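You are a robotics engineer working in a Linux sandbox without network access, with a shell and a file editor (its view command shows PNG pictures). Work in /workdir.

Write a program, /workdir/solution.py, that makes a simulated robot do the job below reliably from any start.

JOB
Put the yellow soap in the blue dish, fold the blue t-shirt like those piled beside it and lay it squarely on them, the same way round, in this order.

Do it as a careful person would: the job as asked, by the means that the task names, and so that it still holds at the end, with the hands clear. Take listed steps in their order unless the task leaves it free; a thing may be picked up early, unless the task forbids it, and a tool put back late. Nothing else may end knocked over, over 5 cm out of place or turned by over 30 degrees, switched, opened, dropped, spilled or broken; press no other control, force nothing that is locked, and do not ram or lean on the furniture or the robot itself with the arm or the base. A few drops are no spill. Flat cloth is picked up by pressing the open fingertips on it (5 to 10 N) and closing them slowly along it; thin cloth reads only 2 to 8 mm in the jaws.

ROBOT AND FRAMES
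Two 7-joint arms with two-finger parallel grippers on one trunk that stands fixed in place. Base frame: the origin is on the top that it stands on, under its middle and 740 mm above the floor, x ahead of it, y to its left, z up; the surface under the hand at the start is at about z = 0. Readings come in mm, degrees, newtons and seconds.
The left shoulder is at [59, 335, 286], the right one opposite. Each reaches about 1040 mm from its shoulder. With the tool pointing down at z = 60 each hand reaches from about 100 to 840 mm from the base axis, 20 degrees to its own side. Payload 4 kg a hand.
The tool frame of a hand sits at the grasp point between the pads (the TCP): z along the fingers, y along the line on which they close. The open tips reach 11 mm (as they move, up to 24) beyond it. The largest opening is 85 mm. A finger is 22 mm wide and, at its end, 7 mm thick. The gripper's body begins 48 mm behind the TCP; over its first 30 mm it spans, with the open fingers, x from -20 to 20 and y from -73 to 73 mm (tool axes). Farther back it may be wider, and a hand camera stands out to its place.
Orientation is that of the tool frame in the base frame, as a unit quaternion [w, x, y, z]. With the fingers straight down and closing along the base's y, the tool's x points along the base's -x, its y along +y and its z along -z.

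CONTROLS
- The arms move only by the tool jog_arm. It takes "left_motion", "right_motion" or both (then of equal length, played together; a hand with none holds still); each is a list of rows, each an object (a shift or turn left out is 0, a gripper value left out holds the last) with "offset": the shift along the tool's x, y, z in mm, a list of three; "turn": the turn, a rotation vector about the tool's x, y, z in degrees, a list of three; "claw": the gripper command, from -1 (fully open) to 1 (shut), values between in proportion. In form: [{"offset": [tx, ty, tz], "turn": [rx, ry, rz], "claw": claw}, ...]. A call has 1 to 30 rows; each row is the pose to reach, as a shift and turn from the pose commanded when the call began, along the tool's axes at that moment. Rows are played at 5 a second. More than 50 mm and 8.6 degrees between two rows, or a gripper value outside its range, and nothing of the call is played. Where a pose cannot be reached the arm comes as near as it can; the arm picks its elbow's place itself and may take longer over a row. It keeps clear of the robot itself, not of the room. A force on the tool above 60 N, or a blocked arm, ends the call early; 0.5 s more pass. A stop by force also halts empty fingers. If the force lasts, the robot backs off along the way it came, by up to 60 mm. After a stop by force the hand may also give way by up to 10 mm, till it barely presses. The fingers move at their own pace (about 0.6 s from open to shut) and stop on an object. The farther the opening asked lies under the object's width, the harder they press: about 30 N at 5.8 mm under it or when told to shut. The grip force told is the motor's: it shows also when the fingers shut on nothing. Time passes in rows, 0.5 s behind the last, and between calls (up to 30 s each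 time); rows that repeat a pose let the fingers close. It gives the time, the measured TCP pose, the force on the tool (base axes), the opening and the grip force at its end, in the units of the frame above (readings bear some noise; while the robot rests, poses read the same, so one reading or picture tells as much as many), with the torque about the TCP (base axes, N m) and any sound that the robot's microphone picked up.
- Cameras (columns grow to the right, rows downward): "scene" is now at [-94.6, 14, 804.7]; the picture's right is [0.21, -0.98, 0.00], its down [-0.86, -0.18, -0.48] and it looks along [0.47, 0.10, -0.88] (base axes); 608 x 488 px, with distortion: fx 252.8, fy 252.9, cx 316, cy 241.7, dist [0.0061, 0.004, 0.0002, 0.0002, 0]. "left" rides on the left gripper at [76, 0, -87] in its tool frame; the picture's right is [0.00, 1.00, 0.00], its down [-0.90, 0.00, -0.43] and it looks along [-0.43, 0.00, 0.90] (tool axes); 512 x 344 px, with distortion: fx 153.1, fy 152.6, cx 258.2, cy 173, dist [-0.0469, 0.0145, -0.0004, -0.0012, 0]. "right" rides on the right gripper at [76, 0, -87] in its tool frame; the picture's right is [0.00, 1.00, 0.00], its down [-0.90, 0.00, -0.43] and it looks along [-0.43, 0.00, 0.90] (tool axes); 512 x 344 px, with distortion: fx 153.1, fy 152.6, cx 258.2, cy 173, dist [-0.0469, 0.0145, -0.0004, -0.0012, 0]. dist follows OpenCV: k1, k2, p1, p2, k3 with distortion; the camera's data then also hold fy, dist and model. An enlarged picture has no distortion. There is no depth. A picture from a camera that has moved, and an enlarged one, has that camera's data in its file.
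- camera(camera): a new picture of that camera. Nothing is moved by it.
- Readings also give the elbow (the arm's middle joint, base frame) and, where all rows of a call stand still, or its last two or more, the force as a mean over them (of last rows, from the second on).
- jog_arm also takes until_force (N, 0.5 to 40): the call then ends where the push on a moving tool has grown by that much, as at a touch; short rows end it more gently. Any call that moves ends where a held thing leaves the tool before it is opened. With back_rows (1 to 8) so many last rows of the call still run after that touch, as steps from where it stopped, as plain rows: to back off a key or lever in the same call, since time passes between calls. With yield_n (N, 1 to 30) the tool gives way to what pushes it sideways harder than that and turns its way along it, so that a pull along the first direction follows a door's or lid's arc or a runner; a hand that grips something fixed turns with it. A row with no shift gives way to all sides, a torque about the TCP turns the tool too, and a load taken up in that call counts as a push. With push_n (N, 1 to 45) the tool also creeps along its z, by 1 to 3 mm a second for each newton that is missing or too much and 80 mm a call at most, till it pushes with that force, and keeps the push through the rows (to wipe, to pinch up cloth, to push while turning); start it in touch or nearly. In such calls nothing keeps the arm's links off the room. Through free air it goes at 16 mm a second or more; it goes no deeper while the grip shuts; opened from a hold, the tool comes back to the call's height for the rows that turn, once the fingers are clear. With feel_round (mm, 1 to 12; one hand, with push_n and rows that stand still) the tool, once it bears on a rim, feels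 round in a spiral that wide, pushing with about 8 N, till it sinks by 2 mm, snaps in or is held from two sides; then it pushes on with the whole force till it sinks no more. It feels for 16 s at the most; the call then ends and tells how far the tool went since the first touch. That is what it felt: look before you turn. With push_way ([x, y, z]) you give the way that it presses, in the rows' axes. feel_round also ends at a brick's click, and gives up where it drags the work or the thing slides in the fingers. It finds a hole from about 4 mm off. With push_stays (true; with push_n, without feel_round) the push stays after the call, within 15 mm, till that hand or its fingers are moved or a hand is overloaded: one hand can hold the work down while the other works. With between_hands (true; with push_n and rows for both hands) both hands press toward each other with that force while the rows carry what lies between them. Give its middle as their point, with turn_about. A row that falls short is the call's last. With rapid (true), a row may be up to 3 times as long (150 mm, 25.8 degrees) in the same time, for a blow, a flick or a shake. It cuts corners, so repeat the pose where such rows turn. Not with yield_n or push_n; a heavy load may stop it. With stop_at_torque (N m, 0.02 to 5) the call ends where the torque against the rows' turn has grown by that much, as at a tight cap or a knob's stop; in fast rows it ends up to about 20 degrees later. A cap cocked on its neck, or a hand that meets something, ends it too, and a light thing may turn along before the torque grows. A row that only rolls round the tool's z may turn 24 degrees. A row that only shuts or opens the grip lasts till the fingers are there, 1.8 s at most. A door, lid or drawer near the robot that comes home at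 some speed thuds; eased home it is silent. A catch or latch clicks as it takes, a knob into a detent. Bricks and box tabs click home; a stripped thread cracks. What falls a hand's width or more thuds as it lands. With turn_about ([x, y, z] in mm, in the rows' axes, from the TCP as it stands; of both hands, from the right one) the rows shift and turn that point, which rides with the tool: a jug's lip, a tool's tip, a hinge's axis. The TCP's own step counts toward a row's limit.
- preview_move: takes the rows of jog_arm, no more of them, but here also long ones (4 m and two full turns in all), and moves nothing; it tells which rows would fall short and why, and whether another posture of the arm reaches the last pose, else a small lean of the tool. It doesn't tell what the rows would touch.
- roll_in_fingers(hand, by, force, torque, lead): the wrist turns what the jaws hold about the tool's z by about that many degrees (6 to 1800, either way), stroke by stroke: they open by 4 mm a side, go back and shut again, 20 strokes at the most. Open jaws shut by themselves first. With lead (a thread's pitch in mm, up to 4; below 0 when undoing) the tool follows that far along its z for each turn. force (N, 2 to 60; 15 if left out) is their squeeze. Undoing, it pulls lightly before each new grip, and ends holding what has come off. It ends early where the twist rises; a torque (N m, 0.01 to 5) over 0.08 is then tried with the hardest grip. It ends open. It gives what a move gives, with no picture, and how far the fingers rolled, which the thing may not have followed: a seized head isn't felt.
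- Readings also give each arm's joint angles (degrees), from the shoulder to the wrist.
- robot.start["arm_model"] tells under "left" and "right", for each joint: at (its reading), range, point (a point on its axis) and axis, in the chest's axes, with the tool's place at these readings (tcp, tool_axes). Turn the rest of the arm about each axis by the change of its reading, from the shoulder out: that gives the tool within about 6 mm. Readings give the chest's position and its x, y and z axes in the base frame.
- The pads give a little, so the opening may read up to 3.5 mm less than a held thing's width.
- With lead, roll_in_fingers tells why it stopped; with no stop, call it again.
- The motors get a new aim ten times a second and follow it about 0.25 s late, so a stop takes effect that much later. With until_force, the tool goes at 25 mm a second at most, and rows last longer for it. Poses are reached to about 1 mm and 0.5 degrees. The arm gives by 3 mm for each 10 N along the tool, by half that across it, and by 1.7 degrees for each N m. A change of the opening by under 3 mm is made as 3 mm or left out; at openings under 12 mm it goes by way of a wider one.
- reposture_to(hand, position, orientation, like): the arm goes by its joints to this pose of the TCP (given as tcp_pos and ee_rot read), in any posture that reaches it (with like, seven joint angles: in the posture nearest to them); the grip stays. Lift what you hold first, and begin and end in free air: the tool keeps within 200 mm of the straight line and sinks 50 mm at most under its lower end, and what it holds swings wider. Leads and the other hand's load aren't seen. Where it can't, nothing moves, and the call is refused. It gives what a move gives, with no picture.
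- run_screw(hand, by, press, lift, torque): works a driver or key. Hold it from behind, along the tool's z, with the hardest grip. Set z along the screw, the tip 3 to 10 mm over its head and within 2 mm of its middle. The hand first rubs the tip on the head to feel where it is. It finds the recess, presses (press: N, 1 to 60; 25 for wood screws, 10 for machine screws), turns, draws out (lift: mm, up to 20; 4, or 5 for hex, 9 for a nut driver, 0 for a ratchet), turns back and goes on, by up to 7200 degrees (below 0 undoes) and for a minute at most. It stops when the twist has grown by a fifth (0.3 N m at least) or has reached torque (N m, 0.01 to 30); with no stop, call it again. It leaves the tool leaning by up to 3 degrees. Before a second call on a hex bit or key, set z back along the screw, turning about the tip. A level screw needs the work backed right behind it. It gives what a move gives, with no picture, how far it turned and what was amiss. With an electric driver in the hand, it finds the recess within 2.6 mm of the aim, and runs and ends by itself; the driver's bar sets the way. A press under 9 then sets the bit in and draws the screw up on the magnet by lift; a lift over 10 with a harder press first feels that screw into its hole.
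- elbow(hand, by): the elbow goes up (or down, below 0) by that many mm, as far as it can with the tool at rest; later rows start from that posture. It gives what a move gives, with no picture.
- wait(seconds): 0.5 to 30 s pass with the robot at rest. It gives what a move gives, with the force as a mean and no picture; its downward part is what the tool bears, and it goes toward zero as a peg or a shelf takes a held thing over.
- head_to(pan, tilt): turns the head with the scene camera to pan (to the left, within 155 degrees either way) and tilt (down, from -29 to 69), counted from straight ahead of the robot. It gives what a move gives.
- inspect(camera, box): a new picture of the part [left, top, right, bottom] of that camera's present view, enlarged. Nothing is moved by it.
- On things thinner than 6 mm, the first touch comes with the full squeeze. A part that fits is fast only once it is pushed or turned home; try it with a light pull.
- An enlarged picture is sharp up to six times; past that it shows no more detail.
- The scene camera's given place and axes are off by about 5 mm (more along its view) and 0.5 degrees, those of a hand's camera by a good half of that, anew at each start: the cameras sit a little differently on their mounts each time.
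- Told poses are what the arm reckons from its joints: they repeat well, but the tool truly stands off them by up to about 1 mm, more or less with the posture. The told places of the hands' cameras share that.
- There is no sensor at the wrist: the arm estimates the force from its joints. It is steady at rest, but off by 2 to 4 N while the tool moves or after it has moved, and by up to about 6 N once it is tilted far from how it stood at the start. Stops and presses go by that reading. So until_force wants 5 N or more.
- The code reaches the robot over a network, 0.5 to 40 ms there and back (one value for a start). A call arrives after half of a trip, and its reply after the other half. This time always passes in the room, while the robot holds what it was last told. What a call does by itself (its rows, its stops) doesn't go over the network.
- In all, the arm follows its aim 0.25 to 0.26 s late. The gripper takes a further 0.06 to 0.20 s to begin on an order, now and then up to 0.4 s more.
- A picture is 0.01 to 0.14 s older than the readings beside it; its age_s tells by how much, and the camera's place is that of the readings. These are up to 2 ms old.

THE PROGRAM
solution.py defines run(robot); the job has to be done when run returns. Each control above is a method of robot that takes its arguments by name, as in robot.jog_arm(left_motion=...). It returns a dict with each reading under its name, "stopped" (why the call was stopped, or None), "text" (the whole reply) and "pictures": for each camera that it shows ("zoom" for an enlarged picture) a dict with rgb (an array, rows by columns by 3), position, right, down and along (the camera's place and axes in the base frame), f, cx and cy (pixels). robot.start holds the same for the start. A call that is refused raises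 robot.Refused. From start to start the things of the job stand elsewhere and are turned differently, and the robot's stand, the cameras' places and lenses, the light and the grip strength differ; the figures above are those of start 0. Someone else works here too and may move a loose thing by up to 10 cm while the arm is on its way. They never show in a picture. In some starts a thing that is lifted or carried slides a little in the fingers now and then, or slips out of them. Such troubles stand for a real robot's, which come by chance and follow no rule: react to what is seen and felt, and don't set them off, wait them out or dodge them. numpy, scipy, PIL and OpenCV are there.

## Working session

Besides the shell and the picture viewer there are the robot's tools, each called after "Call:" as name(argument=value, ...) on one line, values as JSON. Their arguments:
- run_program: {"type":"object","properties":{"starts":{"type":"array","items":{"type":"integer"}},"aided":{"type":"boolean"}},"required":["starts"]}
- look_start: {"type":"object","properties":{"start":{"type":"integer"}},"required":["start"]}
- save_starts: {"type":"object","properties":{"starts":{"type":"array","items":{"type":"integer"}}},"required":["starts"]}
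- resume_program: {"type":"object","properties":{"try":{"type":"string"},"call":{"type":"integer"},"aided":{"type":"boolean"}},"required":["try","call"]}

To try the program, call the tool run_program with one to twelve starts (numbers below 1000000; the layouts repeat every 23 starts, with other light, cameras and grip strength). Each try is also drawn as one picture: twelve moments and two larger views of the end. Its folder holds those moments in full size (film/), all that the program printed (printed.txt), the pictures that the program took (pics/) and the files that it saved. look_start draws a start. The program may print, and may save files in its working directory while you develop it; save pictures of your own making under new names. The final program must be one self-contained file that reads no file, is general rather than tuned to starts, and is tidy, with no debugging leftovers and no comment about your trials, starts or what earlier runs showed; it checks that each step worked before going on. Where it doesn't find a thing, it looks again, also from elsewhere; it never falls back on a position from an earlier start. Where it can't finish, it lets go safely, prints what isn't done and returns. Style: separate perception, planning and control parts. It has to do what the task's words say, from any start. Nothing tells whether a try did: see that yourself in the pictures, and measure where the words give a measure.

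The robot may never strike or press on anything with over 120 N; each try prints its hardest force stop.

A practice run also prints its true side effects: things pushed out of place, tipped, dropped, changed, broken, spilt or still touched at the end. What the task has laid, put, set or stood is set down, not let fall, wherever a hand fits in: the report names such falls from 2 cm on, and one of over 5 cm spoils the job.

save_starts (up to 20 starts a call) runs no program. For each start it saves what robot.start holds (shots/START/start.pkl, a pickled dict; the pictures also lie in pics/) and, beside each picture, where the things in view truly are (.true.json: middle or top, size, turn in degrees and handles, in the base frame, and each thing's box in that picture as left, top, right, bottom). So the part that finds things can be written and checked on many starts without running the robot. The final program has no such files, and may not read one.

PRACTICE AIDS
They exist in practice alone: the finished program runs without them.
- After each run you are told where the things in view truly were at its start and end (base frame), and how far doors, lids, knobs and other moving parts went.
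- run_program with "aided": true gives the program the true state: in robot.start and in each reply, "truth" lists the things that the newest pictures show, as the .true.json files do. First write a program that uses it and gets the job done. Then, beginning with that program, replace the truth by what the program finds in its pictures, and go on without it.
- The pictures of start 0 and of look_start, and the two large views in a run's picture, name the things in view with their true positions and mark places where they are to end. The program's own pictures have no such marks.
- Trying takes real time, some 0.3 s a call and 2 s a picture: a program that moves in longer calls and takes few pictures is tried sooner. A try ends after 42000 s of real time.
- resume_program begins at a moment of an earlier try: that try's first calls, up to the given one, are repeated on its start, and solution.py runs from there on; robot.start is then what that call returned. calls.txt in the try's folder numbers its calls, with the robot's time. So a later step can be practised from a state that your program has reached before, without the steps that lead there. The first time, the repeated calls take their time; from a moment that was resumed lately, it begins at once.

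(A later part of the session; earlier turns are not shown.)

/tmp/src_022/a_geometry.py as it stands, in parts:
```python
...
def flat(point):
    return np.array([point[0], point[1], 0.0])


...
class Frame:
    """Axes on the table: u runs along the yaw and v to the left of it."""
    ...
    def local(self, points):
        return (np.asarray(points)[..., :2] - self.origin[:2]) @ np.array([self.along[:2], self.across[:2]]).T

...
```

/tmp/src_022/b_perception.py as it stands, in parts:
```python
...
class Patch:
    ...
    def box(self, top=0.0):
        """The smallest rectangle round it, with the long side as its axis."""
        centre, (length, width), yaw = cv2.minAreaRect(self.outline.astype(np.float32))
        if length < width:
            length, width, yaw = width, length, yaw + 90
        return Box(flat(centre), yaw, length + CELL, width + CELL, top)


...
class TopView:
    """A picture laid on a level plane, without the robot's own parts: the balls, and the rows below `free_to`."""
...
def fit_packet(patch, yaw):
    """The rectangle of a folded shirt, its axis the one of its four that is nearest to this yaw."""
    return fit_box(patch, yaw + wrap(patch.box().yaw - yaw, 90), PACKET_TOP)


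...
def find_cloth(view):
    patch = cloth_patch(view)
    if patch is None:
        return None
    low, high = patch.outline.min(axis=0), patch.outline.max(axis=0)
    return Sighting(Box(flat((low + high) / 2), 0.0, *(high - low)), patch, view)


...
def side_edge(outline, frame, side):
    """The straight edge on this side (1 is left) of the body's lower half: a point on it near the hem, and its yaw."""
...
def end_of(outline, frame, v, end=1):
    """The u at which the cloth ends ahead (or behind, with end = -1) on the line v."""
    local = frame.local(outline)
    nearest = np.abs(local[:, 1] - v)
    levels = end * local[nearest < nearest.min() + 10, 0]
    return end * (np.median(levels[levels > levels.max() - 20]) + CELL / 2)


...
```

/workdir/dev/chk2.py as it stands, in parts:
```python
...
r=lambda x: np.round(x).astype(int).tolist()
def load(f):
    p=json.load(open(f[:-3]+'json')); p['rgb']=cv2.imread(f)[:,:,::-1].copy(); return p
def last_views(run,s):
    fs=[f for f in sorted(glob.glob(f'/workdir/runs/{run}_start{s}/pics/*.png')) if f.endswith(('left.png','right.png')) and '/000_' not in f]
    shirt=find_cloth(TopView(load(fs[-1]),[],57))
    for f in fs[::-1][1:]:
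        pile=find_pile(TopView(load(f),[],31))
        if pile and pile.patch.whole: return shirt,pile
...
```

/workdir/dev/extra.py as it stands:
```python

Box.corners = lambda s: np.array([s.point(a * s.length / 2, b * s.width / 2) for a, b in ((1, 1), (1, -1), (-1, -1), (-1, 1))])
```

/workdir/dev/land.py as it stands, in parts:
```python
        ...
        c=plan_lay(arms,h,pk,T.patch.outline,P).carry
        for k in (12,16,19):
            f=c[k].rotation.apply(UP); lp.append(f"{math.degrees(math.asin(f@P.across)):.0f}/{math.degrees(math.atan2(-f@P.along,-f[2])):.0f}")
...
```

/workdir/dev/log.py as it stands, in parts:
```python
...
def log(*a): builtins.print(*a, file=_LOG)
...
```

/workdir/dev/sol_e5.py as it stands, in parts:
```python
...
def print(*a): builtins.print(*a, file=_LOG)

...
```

View /workdir/runs/022_start5/film.png

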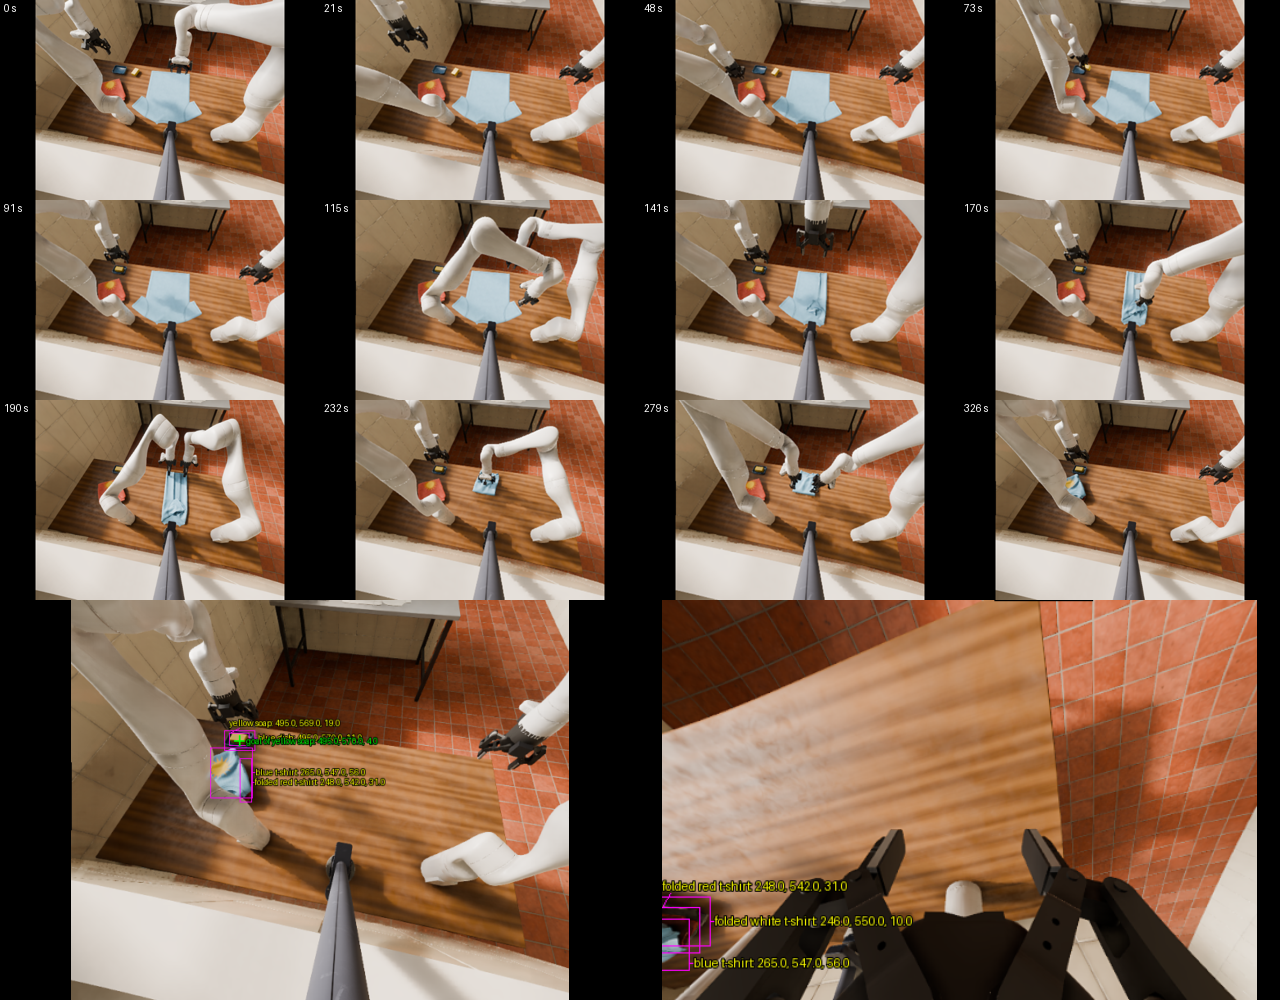

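```bash
cd /workdir; python dev/cl.py 022 4 400 290 2,3 0 5 8 12 16 17
```

```text
(no output)
```

View /workdir/dev/m.png

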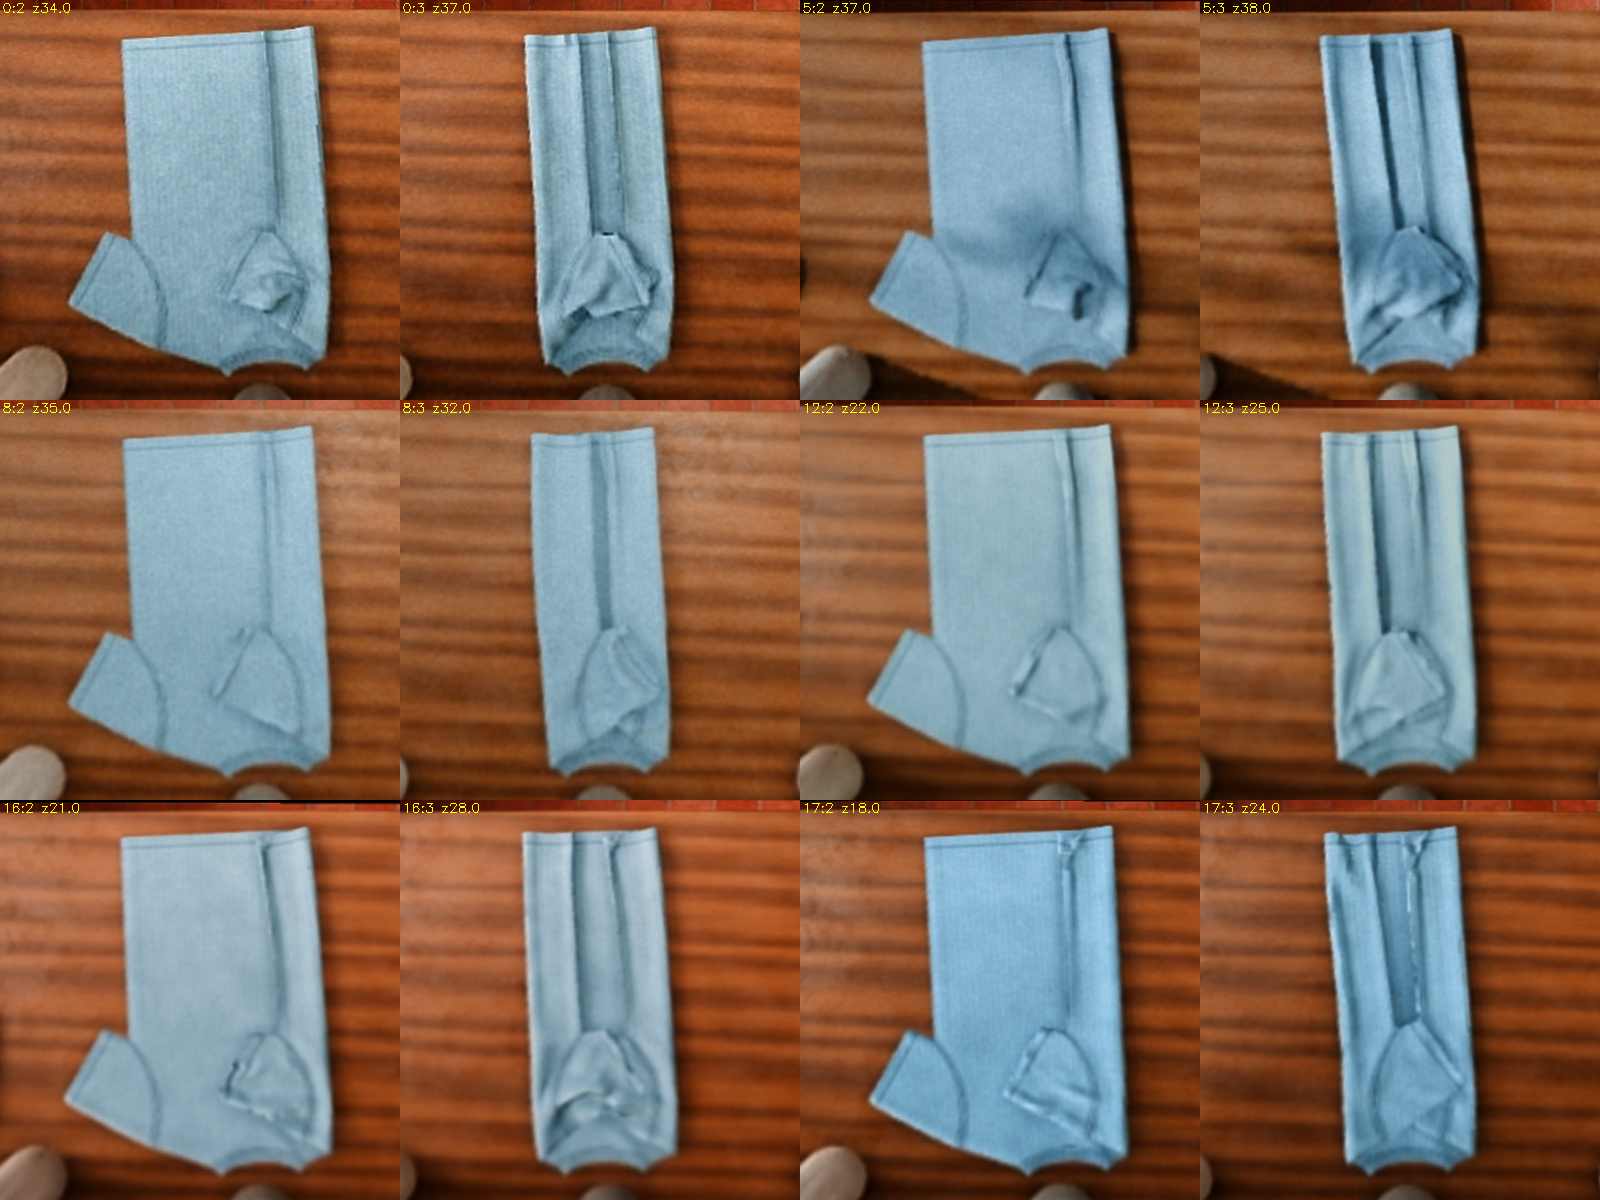

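```bash
cd /workdir; python dev/land.py 019 020 021 022 2>&1 | cut -c1-170
```

```text
Traceback (most recent call last):
  File "/workdir/dev/land.py", line 18, in <module>
    f=c[k].rotation.apply(UP); lp.append(f"{math.degrees(math.asin(f@P.across)):.0f}/{math.degrees(math.atan2(-f@P.along,-f[2])):.0f}")
      ~^^^
IndexError: list index out of range
```

```bash
cd /workdir; sed -i 's/for k in (12,16,19)/for k in (11,15,18)/' dev/land.py; python dev/land.py 019 020 021 022 2>&1 | cut -c1-170
```

```text
019_13 pile [252, 561] yaw -30 | off [1, -3] dyaw  -5 LW 240 207 z 83 neck [-123, 11] | neck on table -6 W 195 z 38 | R 28/46 28/16 28/30
021_13 pile [252, 561] yaw -30 | off [0, -5] dyaw  -2 LW 238 217 z 77 neck [-122, 8] | neck on table 6 W 213 z 33 | R 28/46 28/18 28/30
022_13 pile [252, 561] yaw -30 | off [1, -10] dyaw  -5 LW 234 217 z 81 neck [-117, 9] | neck on table 0 W 199 z 40 | R 28/46 28/16 28/30
020_12 pile [243, 542] yaw -23 | off [4, -5] dyaw  -2 LW 239 223 z 80 neck [-110, 4] | neck on table -2 W 207 z 36 | R 26/42 28/14 28/30
022_12 pile [243, 542] yaw -23 | off [3, -4] dyaw  -2 LW 245 227 z 81 neck [-112, 15] | neck on table -1 W 203 z 39 | R 26/44 28/14 28/30
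019_3  pile [265, 534] yaw -22 | off [0, -8] dyaw   3 LW 239 199 z 82 neck [-122, -35] | neck on table -18 W 200 z 37 | R 28/34 28/14 28/30
020_3  pile [265, 534] yaw -22 | off [5, 2] dyaw  -2 LW 241 212 z 78 neck [-116, 3] | neck on table -4 W 210 z 36 | R 28/34 28/14 28/30
020_15 pile [268, 560] yaw -20 | off [0, -5] dyaw  -1 LW 236 212 z 85 neck [-121, -5] | neck on table 1 W 204 z 32 | R 32/36 28/18 28/30
019_6  pile [268, 514] yaw -15 | off [14, 3] dyaw  -2 LW 243 211 z 85 neck [-109, 10] | neck on table -3 W 196 z 34 | R 28/30 28/14 28/30
021_6  pile [268, 514] yaw -15 | off [13, 3] dyaw  -3 LW 239 212 z 77 neck [-107, 12] | neck on table -1 W 206 z 34 | R 26/30 28/14 28/30
019_2  pile [266, 541] yaw -14 | off [5, -6] dyaw   3 LW 238 210 z 84 neck [-116, -14] | neck on table -7 W 198 z 34 | R 32/30 28/14 30/30
021_2  pile [266, 541] yaw -14 | off [2, -1] dyaw  -5 LW 238 229 z 80 neck [-119, 14] | neck on table -3 W 207 z 34 | R 30/30 28/14 28/30
022_2  pile [266, 541] yaw -14 | off [5, 1] dyaw  -2 LW 237 210 z 77 neck [-113, 5] | neck on table -7 W 203 z 31 | R 32/30 28/14 28/28
020_4  pile [231, 537] yaw  -8 | off [5, 6] dyaw  -1 LW 237 218 z 77 neck [-123, 14] | neck on table -3 W 210 z 39 | R 28/42 28/14 30/30
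020_7  pile [263, 469] yaw  -7 | off [5, 0] dyaw   1 LW 242 219 z 76 neck [-116, 4] | neck on table 7 W 217 z 35 | R 20/50 28/14 28/30
022_7  pile [263, 469] yaw  -7 | off [8, 2] dyaw  -1 LW 241 206 z 82 neck [-116, 2] | neck on table -3 W 204 z 39 | R 20/46 28/14 28/30
020_16 pile [227, 518] yaw  -6 | off [13, -17] dyaw   0 LW 245 209 z 88 neck [-108, -29] | neck on table -13 W 202 z 35 | R 26/60 28/14 30/30
021_16 pile [227, 518] yaw  -6 | off [3, -15] dyaw  -1 LW 245 220 z 82 neck [-124, -1] | neck on table -10 W 204 z 38 | R 26/60 28/14 28/28
022_16 pile [227, 518] yaw  -6 | off [2, -16] dyaw   1 LW 242 226 z 84 neck [-122, -18] | neck on table -7 W 205 z 35 | R 24/58 28/14 28/28
019_9  pile [249, 512] yaw  -4 | off [6, 2] dyaw  -3 LW 247 210 z 82 neck [-123, 10] | neck on table -10 W 204 z 37 | R 26/40 28/14 32/28
019_10 pile [210, 531] yaw   1 | off [8, 9] dyaw  -2 LW 252 227 z 83 neck [-124, 9] | neck on table -14 W 207 z 36 | R 30/70 28/14 34/24
020_10 pile [210, 531] yaw   1 | off [8, 11] dyaw  -1 LW 253 226 z 79 neck [-126, 16] | neck on table -4 W 211 z 34 | R 30/70 28/14 34/24
021_10 pile [210, 531] yaw   1 | off [13, 9] dyaw  -0 LW 245 230 z 80 neck [-111, 12] | neck on table -3 W 213 z 36 | R 30/70 28/14 34/26
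022_10 pile [210, 531] yaw   1 | off [9, 10] dyaw  -0 LW 251 223 z 88 neck [-117, -1] | neck on table -8 W 205 z 34 | R 30/70 28/14 34/22
019_0  pile [199, 526] yaw   5 | off [3, 3] dyaw  -1 LW 246 200 z 82 neck [-120, -6] | neck on table -4 W 201 z 39 | R 32/70 28/14 36/22
019_11 pile [252, 528] yaw   5 | off [11, -2] dyaw   1 LW 249 207 z 86 neck [-119, -11] | neck on table -14 W 207 z 32 | R 32/30 30/14 40/18
021_0  pile [199, 526] yaw   5 | off [4, 2] dyaw   0 LW 247 220 z 86 neck [-119, -6] | neck on table -8 W 204 z 38 | R 30/64 28/14 36/22
021_11 pile [252, 528] yaw   5 | off [16, -2] dyaw   0 LW 244 203 z 83 neck [-111, -1] | neck on table -9 W 207 z 33 | R 32/28 30/14 36/12
022_0  pile [199, 526] yaw   5 | off [2, 6] dyaw  -4 LW 243 205 z 85 neck [-120, 10] | neck on table 0 W 197 z 35 | R 32/70 28/14 36/20
022_11 pile [252, 528] yaw   5 | off [4, 0] dyaw   1 LW 238 213 z 79 neck [-121, -11] | neck on table -0 W 204 z 37 | R 32/28 30/14 40/18
019_1  pile [231, 545] yaw   8 | off [10, 9] dyaw  -1 LW 236 202 z 84 neck [-110, 3] | neck on table -8 W 195 z 34 | R 36/32 32/10 42/12
020_1  pile [231, 545] yaw   8 | off [5, 7] dyaw  -1 LW 238 215 z 74 neck [-117, 8] | neck on table -5 W 209 z 31 | R 34/34 32/12 38/8
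020_18 pile [238, 542] yaw  11 | off [1, -9] dyaw   4 LW 242 222 z 81 neck [-120, -19] | neck on table -5 W 206 z 32 | R 36/32 32/8 38/2
019_8  pile [261, 531] yaw  14 | off [11, -1] dyaw   0 LW 248 213 z 80 neck [-116, -20] | neck on table -24 W 206 z 35 | R 30/12 34/10 40/0
021_8  pile [261, 531] yaw  14 | off [16, 7] dyaw  -3 LW 242 199 z 85 neck [-105, 19] | neck on table -5 W 199 z 40 | R 30/10 34/8 44/4
022_8  pile [261, 531] yaw  14 | off [12, 9] dyaw  -2 LW 245 189 z 86 neck [-113, 7] | neck on table -11 W 186 z 41 | R 32/10 34/6 42/-0
019_14 pile [220, 522] yaw  15 | off [7, 4] dyaw  -4 LW 240 206 z 83 neck [-118, 5] | neck on table -8 W 200 z 33 | R 38/52 32/12 38/4
019_19 pile [248, 544] yaw  15 | off [8, -9] dyaw   3 LW 249 205 z 83 neck [-116, -28] | neck on table -17 W 207 z 39 | R 34/16 34/6 42/-2
020_19 pile [248, 544] yaw  15 | off [15, -10] dyaw   1 LW 243 213 z 88 neck [-106, -14] | neck on table -8 W 207 z 38 | R 34/16 34/6 42/-2
021_14 pile [220, 522] yaw  15 | off [14, 2] dyaw  -0 LW 236 212 z 81 neck [-106, 3] | neck on table -0 W 207 z 35 | R 38/54 30/10 42/10
021_19 pile [248, 544] yaw  15 | off [6, -7] dyaw  -0 LW 244 214 z 85 neck [-120, -9] | neck on table -9 W 209 z 35 | R 34/16 34/6 42/-2
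022_14 pile [220, 522] yaw  15 | off [7, 3] dyaw   0 LW 235 206 z 81 neck [-116, -3] | neck on table -6 W 200 z 35 | R 38/52 32/12 38/4
020_17 pile [247, 552] yaw  23 | off [13, 5] dyaw   4 LW 239 214 z 80 neck [-106, -7] | neck on table 1 W 201 z 33 | R 32/4 36/-2 38/-18
021_17 pile [247, 552] yaw  23 | off [11, 4] dyaw   4 LW 239 213 z 79 neck [-108, -19] | neck on table -7 W 206 z 37 | R 32/4 36/-2 40/-16
022_17 pile [247, 552] yaw  23 | off [4, 7] dyaw   2 LW 241 199 z 82 neck [-121, -8] | neck on table -7 W 188 z 34 | R 34/4 36/-4 40/-18
020_5  pile [248, 542] yaw  32 | off [22, -11] dyaw   6 LW 237 201 z 82 neck [-93, -36] | neck on table -18 W 192 z 34 | R 28/-2 32/-10 36/-26
021_5  pile [248, 542] yaw  32 | off [12, -3] dyaw   2 LW 239 212 z 79 neck [-108, -14] | neck on table -7 W 198 z 36 | R 28/-2 34/-8 34/-26
022_5  pile [248, 542] yaw  32 | off [11, -5] dyaw   5 LW 239 209 z 82 neck [-108, -23] | neck on table -6 W 198 z 35 | R 28/-2 34/-8 34/-26
```

```bash
cd /workdir; cat > dev/bias.py <<'E'
"""bias.py RUN starts: what the cameras see against the truth"""
import sys, glob, pickle, re
sys.path.insert(0,'/workdir/dev')
from chk2 import *
for s in sys.argv[2:]:
    d=f'/workdir/runs/{sys.argv[1]}_start{s}'
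    D=pickle.load(open(d+'/cloth1.pkl','rb')); t=D['truth']['blue t-shirt']; o=find_cloth(TopView(D['picture'],D['balls'],3)).patch.outline
    l,rr=(side_edge(o,Frame(np.zeros(3),4),k) for k in (1,-1)); c=np.array(t['own_corners'][:2]).mean(0); F=Frame(flat(c),4)
    e=[end_of(o,F,0), F.local((l.origin+rr.origin)/2)[1]]
    shirt,pile=last_views(sys.argv[1],s); D=pickle.load(open(d+'/cloth6.pkl','rb')); pi=D['truth']['folded red t-shirt']; P=Frame(flat(pi['centre']),pi['yaw']-90); t=D['truth']['blue t-shirt']
    b=fit_packet(shirt.patch,P.yaw)
    ep=P.local(pile.box.origin)
    print(s,'right cam',np.round(e,1),'pile seen',np.round(ep,1),'dyaw',round(pile.box.yaw-P.yaw,1),'| packet seen - pile seen',r(P.local(b.origin)-ep),'| predicted v',round(ep[1]-e[1]),'true centre',r(P.local(np.array(t['centre']))), [l.strip()[:48] for l in open(d+'/log.txt') if l.startswith('SEEN dish')][0])
E
python dev/bias.py 022 0 2 5 7 8 10 11 12 13 14 16 17;python dev/bias.py 020 1 3 4 15 18 19; python dev/bias.py 021 6 
```

```text
0 right cam [1.7 1.1] pile seen [-2.7  3.4] dyaw -2.3 | packet seen - pile seen [4, 3] | predicted v 2 true centre [12, 1] SEEN dish [495, 572] [90, 122, 92] truth {'centr
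2 right cam [ 0.2 -2.3] pile seen [ 0.4 -0.5] dyaw -0.4 | packet seen - pile seen [5, 2] | predicted v 2 true centre [11, 2] SEEN dish [495, 568] [90, 122, 92] truth {'centr
5 right cam [-3.4  2.8] pile seen [1.7 1.2] dyaw -1.1 | packet seen - pile seen [9, -6] | predicted v -2 true centre [17, -5] SEEN dish [496, 569] [90, 122, 92] truth {'centr
7 right cam [8.7 0.9] pile seen [0.1 0.9] dyaw -0.2 | packet seen - pile seen [8, 1] | predicted v 0 true centre [14, 1] SEEN dish [494, 470] [90, 122, 90] truth {'centr
8 right cam [3.9 4.5] pile seen [2.4 4.8] dyaw -1.4 | packet seen - pile seen [10, 4] | predicted v 0 true centre [22, 3] SEEN dish [497, 572] [90, 126, 94] truth {'centr
10 right cam [ 3.3 -0.2] pile seen [2.5 6. ] dyaw -2.0 | packet seen - pile seen [7, 4] | predicted v 6 true centre [12, 4] SEEN dish [498, 573] [89, 127, 94] truth {'centr
11 right cam [5.3 2. ] pile seen [2.  2.4] dyaw -1.6 | packet seen - pile seen [2, -3] | predicted v 0 true centre [8, -5] SEEN dish [497, 570] [90, 122, 92] truth {'centr
12 right cam [-1.9  5.9] pile seen [-2.  -0.3] dyaw -1.1 | packet seen - pile seen [5, -4] | predicted v -6 true centre [9, -5] SEEN dish [493, 570] [90, 126, 92] truth {'centr
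13 right cam [3.4 0. ] pile seen [-1.4 -1.9] dyaw -1.7 | packet seen - pile seen [2, -8] | predicted v -2 true centre [8, -9] SEEN dish [491, 569] [90, 120, 90] truth {'centr
14 right cam [ 3.3 -1.3] pile seen [0.8 2.1] dyaw -1.3 | packet seen - pile seen [6, 1] | predicted v 3 true centre [11, -1] SEEN dish [492, 572] [90, 120, 90] truth {'centr
16 right cam [3.2 1.2] pile seen [ 0.3 -6.5] dyaw -0.7 | packet seen - pile seen [2, -9] | predicted v -8 true centre [7, -9] SEEN dish [491, 566] [90, 126, 94] truth {'centr
17 right cam [-0.8  4.6] pile seen [0.2 7. ] dyaw -0.4 | packet seen - pile seen [4, 0] | predicted v 2 true centre [10, 1] SEEN dish [496, 574] [90, 124, 92] truth {'centr
1 right cam [0.9 2. ] pile seen [0.2 4.3] dyaw -0.8 | packet seen - pile seen [6, 3] | predicted v 2 true centre [10, 3] SEEN dish [494, 572] [90, 122, 92] truth {'centr
3 right cam [ 6.  -1.7] pile seen [-2.9  0.7] dyaw 0.2 | packet seen - pile seen [8, 1] | predicted v 2 true centre [13, 0] SEEN dish [493, 570] [90, 120, 90] truth {'centr
4 right cam [ 4.9 -1.5] pile seen [2.4 2.6] dyaw -0.7 | packet seen - pile seen [3, 3] | predicted v 4 true centre [8, 3] SEEN dish [499, 571] [90, 120, 90] truth {'centr
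15 right cam [2.9 5.7] pile seen [-2.2 -0.3] dyaw -1.6 | packet seen - pile seen [2, -5] | predicted v -6 true centre [9, -5] SEEN dish [492, 571] [90, 118, 90] truth {'centr
18 right cam [-5.4  6.4] pile seen [-3.   0.8] dyaw -0.1 | packet seen - pile seen [5, -10] | predicted v -6 true centre [10, -10] SEEN dish [493, 570] [90, 124, 92] truth {'centr
19 right cam [ 7.8 -0.1] pile seen [-0.8 -1.1] dyaw -0.6 | packet seen - pile seen [16, -9] | predicted v -1 true centre [24, -7] SEEN dish [492, 568] [90, 124, 92] truth {'centr
6 right cam [0.1 2.2] pile seen [2.6 2.5] dyaw -0.7 | packet seen - pile seen [8, 1] | predicted v 0 true centre [16, 0] SEEN dish [497, 570] [90, 122, 92] truth {'centr
```

```bash
cd /workdir; for s in 8 10; do awk '/SEEN blue/{n++} n>=1 && n<=3' runs/022_start$s/log.txt | cut -c1-330; grep "SEEN pile" runs/022_start$s/log.txt | cut -c1-100; echo; done
```

```text
SEEN blue t-shirt [319, 67] [0, 512, 556] truth {'centre': [301, 69, 2], 'corners': [[155, 334, 3], [193, -213, 3], [573, -94, 3], [547, 269, 2]], 'top_z': 7, 'own_corners': [[547, 269, 2], [573, -94, 3], [193, -213, 3], [155, 334, 3]], 'lies_open': 1, 'neck': [78, 54, 2]}
39 jog t=100.2 real=310 R[392, -430, 232] F[0, 2, 1] w=85.2 g=0.1 E120 
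40 rep t=102.7 real=317 R[392, -431, 233] F[0, 1, 0] w=85.2 g=0.1 E120 
41 jog t=106.5 real=327 R[555, -85, 127] F[2, 1, 1] w=40.3 g=0.1 E120 
42 rep t=109.0 real=335 R[556, -86, 126] F[0, 1, 0] w=40.3 g=0.1 E120 
43 jog t=114.5 real=351 L[234, -188, 124] F[2, 1, 0] w=40.1 g=0.0 E234 
44 rep t=115.9 real=356 L[233, -188, 126] F[1, 1, 0] w=40.1 g=0.1 E194 
45 jog t=117.5 real=370 L[232, -189, 26] F[1, 1, 1] w=40.1 g=0.0 R[556, -86, 26] F[0, -3, 0] w=40.3 g=0.1 E209 
46 jog t=120.4 real=532 L[223, -176, 26] F[2, 0, 8] w=4.8 g=22.4 R[556, -68, 26] F[0, -3, 8] w=4.8 g=3.0 E202 push_n 
47 jog t=121.5 real=599 L[220, -236, 28] F[0, 1, -2] w=4.8 g=21.6 R[553, -132, 29] F[0, 2, -1] w=4.8 g=3.1 E187 
48 jog t=124.5 real=821 L[202, 28, 36] F[3, 0, 0] w=4.1 g=21.7 R[547, -23, 36] F[0, 0, 2] w=4.8 g=3.0 E220 
49 jog t=127.0 real=1008 L[200, 62, 122] F[1, -1, -1] w=40.3 g=0.0 R[545, 11, 122] F[0, 0, 1] w=40.1 g=0.1 E179 
50 jog t=132.4 real=1025 L[390, 431, 233] F[2, 0, -1] w=85.2 g=0.1 E127 
51 rep t=134.2 real=1031 L[392, 431, 232] F[1, 0, -1] w=85.2 g=0.1 E120 
52 rep t=137.4 real=1040 R[545, 11, 122] F[0, 1, 0] w=40.1 g=0.1 E120 
53 jog t=140.3 real=1048 R[293, 47, 459] F[1, 0, 1] w=85.2 g=0.0 E120 
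SEEN blue t-shirt [320, 93] [0, 506, 378] truth {'centre': [302, 41, 4], 'corners': [[160, 271, 2], [89, -95, 5], [568, -70, 13], [552, 202, 2]], 'top_z': 35, 'own_corners': [[552, 202, 2], [557, 1, 16], [177, 67, 9], [160, 271, 2]], 'lies_open': 1, 'neck': [81, -9, 2]}
55 jog t=144.0 real=1060 L[535, 198, 126] F[1, 1, 0] w=40.8 g=0.0 E324 
56 rep t=146.7 real=1069 L[535, 199, 126] F[1, -1, 0] w=40.8 g=0.0 E391 
57 jog t=150.1 real=1078 R[202, 262, 127] F[0, 1, 1] w=40.1 g=0.0 E391 
58 jog t=151.6 real=1102 L[536, 198, 26] F[1, 1, 0] w=40.8 g=0.0 R[202, 262, 26] F[1, 1, 2] w=39.6 g=0.2 E418 
59 jog t=154.5 real=1289 L[537, 181, 26] F[1, 3, 8] w=4.1 g=22.0 R[194, 248, 26] F[3, 5, 8] w=2.4 g=21.6 E424 push_n 
60 jog t=155.5 real=1359 L[535, 176, 31] F[2, 1, -2] w=3.6 g=21.7 R[190, 241, 30] F[1, 2, 1] w=2.4 g=22.2 E431 
61 jog t=158.4 real=1591 L[542, 67, 35] F[1, 0, 1] w=4.1 g=21.8 R[204, -21, 36] F[0, 1, 2] w=2.4 g=22.5 E454 
62 jog t=161.0 real=1687 L[544, 32, 122] F[1, 2, 0] w=40.1 g=0.0 R[208, -56, 121] F[-1, 0, -2] w=40.3 g=0.1 E439 
63 jog t=164.8 real=1809 L[393, 431, 233] F[1, 0, 0] w=85.2 g=0.2 E150 
64 rep t=168.3 real=1912 L[391, 431, 233] F[1, 0, -1] w=85.2 g=0.1 E118 
65 jog t=171.7 real=1978 R[299, 16, 459] F[-2, 0, 0] w=85.2 g=0.0 E118 
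SEEN blue t-shirt [322, 9] [0, 502, 200] truth {'centre': [306, 3, 7], 'corners': [[77, 73, 2], [89, -89, 5], [569, -70, 13], [558, 103, 14]], 'top_z': 32, 'own_corners': [[559, 20, 17], [559, 1, 16], [183, 60, 17], [200, -84, 18]], 'lies_open': 0, 'neck': [83, -4, 2]}
HEM ([582, 97, 38], [162, 71, 48]) ([590, -45, 38], [170, -71, 48])
67 jog t=177.7 real=2000 R[562, -46, 128] F[-2, 0, 0] w=52.3 g=0.0 E118 
68 rep t=179.3 real=2005 R[562, -47, 129] F[-1, 1, 0] w=52.3 g=0.0 E118 
69 jog t=184.3 real=2020 L[555, 95, 128] F[2, 1, 0] w=52.1 g=0.1 E356 
70 rep t=187.3 real=2030 L[555, 95, 129] F[3, 1, -1] w=52.1 g=0.1 E302 
71 jog t=188.8 real=2049 L[554, 95, 28] F[1, 1, 0] w=52.3 g=0.1 R[563, -46, 28] F[-1, 1, 0] w=52.3 g=0.1 E334 
73 jog t=192.5 real=2241 L[532, 93, 27] F[4, 1, 7] w=4.1 g=21.7 R[541, -48, 27] F[4, 0, 7] w=6.0 g=4.3 E318 push_n 
74 jog t=193.7 real=2291 L[580, 97, 34] F[0, 1, 0] w=4.1 g=21.6 R[587, -46, 33] F[0, 2, 0] w=3.1 g=21.5 E322 
SWING -1.12 neck shift 8.7
HEM ([582, 97, 38], [164, 79, 48]) ([590, -45, 38], [167, -63, 48])
76 jog t=198.2 real=2512 L[164, 78, 48] F[2, 1, 0] w=4.1 g=21.1 R[167, -61, 48] F[0, 0, 2] w=3.1 g=22.0 E80 
77 jog t=200.9 real=2624 L[128, 78, 132] F[1, 2, 0] w=40.1 g=0.0 R[132, -64, 134] F[1, 2, 0] w=40.3 g=0.1 E27 
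78 jog t=207.5 real=2649 L[393, 430, 233] F[0, 0, 2] w=84.7 g=0.1 E153 
79 rep t=212.1 real=2668 L[392, 432, 233] F[2, 0, -1] w=84.7 g=0.0 E120 
80 jog t=216.2 real=2684 R[218, 7, 305] F[1, 1, 0] w=85.2 g=0.1 E120 
81 rep t=218.9 real=2694 R[219, 6, 305] F[0, 1, -1] w=85.2 g=0.1 E120 
SEEN pile [262, 536] [13, 236, 213] truth {'centre': [261, 531, 31], 'size': [215, 244, 21], 'yaw': 
SEEN pile [262, 536] [13, 235, 212] truth {'centre': [261, 531, 31], 'size': [215, 244, 21], 'yaw': 

SEEN blue t-shirt [319, 62] [0, 510, 556] truth {'centre': [301, 69, 2], 'corners': [[155, 334, 3], [194, -213, 3], [573, -94, 3], [547, 270, 2]], 'top_z': 7, 'own_corners': [[547, 270, 2], [573, -94, 3], [194, -213, 3], [155, 334, 3]], 'lies_open': 1, 'neck': [78, 54, 2]}
40 jog t=98.1 real=303 R[391, -430, 233] F[2, -1, 1] w=85.3 g=0.0 E119 
41 rep t=101.0 real=312 R[392, -431, 233] F[0, -2, 0] w=85.3 g=0.1 E119 
42 jog t=104.5 real=321 R[557, -89, 128] F[1, -2, 1] w=39.7 g=0.1 E119 
43 rep t=107.1 real=330 R[556, -89, 126] F[0, -2, 0] w=39.7 g=0.1 E119 
44 jog t=112.6 real=345 L[236, -193, 125] F[-2, 0, 0] w=40.7 g=0.0 E231 
45 rep t=114.0 real=350 L[235, -193, 128] F[-1, 0, 0] w=40.7 g=0.2 E195 
46 jog t=115.5 real=366 L[236, -192, 26] F[-2, -1, -1] w=40.7 g=0.0 R[556, -89, 26] F[2, -3, 2] w=39.7 g=0.1 E209 
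47 jog t=118.5 real=536 L[225, -180, 26] F[0, -2, 7] w=4.4 g=3.8 R[556, -71, 26] F[0, 0, 6] w=5.2 g=7.1 E202 push_n 
48 jog t=119.6 real=602 L[222, -237, 29] F[-2, 1, 0] w=2.3 g=37.5 R[554, -131, 31] F[-1, 2, -2] w=4.8 g=6.2 E185 
49 jog t=122.7 real=853 L[205, 28, 35] F[-2, 0, 1] w=2.3 g=36.9 R[548, -23, 36] F[0, 0, 0] w=4.8 g=5.7 E219 
50 jog t=125.3 real=994 L[202, 64, 122] F[0, 1, 0] w=40.3 g=0.1 R[546, 12, 121] F[3, 0, 2] w=39.9 g=0.1 E180 
51 jog t=130.8 real=1010 L[392, 430, 233] F[-2, -1, 1] w=85.3 g=0.0 E127 
52 rep t=132.6 real=1016 L[392, 431, 233] F[-1, -1, 1] w=85.3 g=0.0 E120 
53 rep t=135.8 real=1025 R[546, 12, 121] F[0, -1, 1] w=39.9 g=0.1 E120 
54 jog t=138.8 real=1034 R[296, 47, 458] F[-1, 0, 0] w=85.3 g=0.1 E120 
SEEN blue t-shirt [323, 90] [0, 502, 386] truth {'centre': [305, 42, 4], 'corners': [[169, 280, 2], [99, -101, 10], [570, -75, 11], [558, 204, 2]], 'top_z': 33, 'own_corners': [[558, 204, 2], [561, -4, 18], [177, 51, 14], [169, 280, 2]], 'lies_open': 1, 'neck': [85, 2, 2]}
56 jog t=142.6 real=1047 L[541, 196, 127] F[-1, 0, -1] w=39.9 g=0.0 E328 
57 rep t=145.3 real=1055 L[541, 196, 126] F[-1, 0, -1] w=39.9 g=0.1 E394 
58 jog t=148.6 real=1064 R[213, 262, 126] F[1, 0, -1] w=40.3 g=0.0 E394 
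59 jog t=150.2 real=1087 L[540, 196, 27] F[-3, 1, 0] w=39.9 g=0.1 R[213, 264, 27] F[0, 0, 0] w=40.3 g=0.1 E420 
60 jog t=153.1 real=1283 L[543, 180, 26] F[-1, 3, 7] w=4.8 g=5.8 R[204, 248, 26] F[1, 1, 8] w=4.8 g=4.0 E425 push_n 
61 jog t=154.5 real=1342 L[540, 174, 31] F[-1, 0, 0] w=4.8 g=6.1 R[201, 242, 29] F[0, 0, 1] w=2.7 g=37.0 E433 
62 jog t=157.6 real=1484 L[546, 65, 35] F[-2, 0, 0] w=4.8 g=6.0 R[212, -18, 36] F[1, 0, 0] w=2.7 g=37.1 E454 
63 jog t=160.3 real=1580 L[547, 31, 122] F[-2, 0, 0] w=39.7 g=0.0 R[214, -54, 122] F[0, -1, 1] w=40.7 g=0.0 E440 
64 jog t=164.1 real=1591 L[393, 431, 234] F[-1, 1, -1] w=84.8 g=0.0 E152 
65 rep t=167.6 real=1599 L[392, 430, 233] F[-2, 0, -2] w=84.8 g=0.1 E119 
66 jog t=170.5 real=1607 R[304, 12, 459] F[0, 1, 2] w=85.3 g=0.1 E119 
SEEN blue t-shirt [324, 10] [0, 500, 222] truth {'centre': [309, 11, 7], 'corners': [[85, 92, 4], [99, -97, 9], [570, -73, 11], [563, 117, 14]], 'top_z': 31, 'own_corners': [[561, 45, 17], [563, -3, 18], [176, 53, 6], [182, -46, 15]], 'lies_open': 1, 'neck': [86, 6, 2]}
HEM ([584, 98, 38], [162, 76, 48]) ([587, -49, 38], [170, -70, 48])
68 jog t=176.6 real=1625 R[563, -49, 129] F[-2, -2, 1] w=52.5 g=0.1 E119 
69 rep t=178.1 real=1629 R[563, -50, 128] F[1, -2, 0] w=52.5 g=0.1 E119 
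70 jog t=183.1 real=1641 L[560, 97, 130] F[-2, 0, 0] w=52.1 g=0.1 E357 
71 rep t=186.1 real=1649 L[560, 96, 129] F[-2, 1, 0] w=52.1 g=0.1 E307 
72 jog t=187.8 real=1668 L[559, 97, 28] F[-1, 0, 0] w=52.1 g=0.2 R[563, -50, 29] F[-1, -1, 0] w=52.5 g=0.0 E336 
74 jog t=191.4 real=1865 L[538, 95, 29] F[1, -1, 7] w=4.0 g=36.8 R[540, -50, 28] F[2, 1, 6] w=4.4 g=36.4 E321 push_n 
75 jog t=192.5 real=1940 L[581, 99, 33] F[-2, -2, 0] w=3.6 g=37.1 R[586, -50, 33] F[-1, 2, 3] w=4.4 g=36.7 E325 
SWING 0.89 neck shift -6.9
HEM ([584, 98, 38], [160, 69, 48]) ([587, -49, 38], [172, -77, 48])
77 jog t=196.9 real=2195 L[160, 69, 47] F[0, -1, 1] w=3.6 g=36.5 R[172, -75, 45] F[2, -3, 0] w=4.4 g=37.0 E70 
78 jog t=199.6 real=2282 L[126, 67, 134] F[-2, 2, 0] w=39.7 g=0.1 R[137, -80, 134] F[0, 0, 1] w=40.3 g=0.1 E25 
79 jog t=206.2 real=2302 L[392, 431, 233] F[-2, 0, -2] w=85.3 g=0.0 E150 
80 rep t=210.7 real=2314 L[391, 431, 233] F[-1, 1, -1] w=85.3 g=0.0 E120 
81 jog t=215.3 real=2325 R[223, 8, 304] F[1, -1, 2] w=85.3 g=0.1 E118 
82 rep t=217.9 real=2335 R[222, 8, 304] F[-1, -2, -1] w=85.3 g=0.0 E118 
SEEN pile [213, 537] [-1, 233, 211] truth {'centre': [210, 531, 31], 'size': [215, 244, 21], 'yaw': 
SEEN pile [212, 537] [-1, 233, 210] truth {'centre': [210, 531, 31], 'size': [215, 244, 21], 'yaw': 
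```

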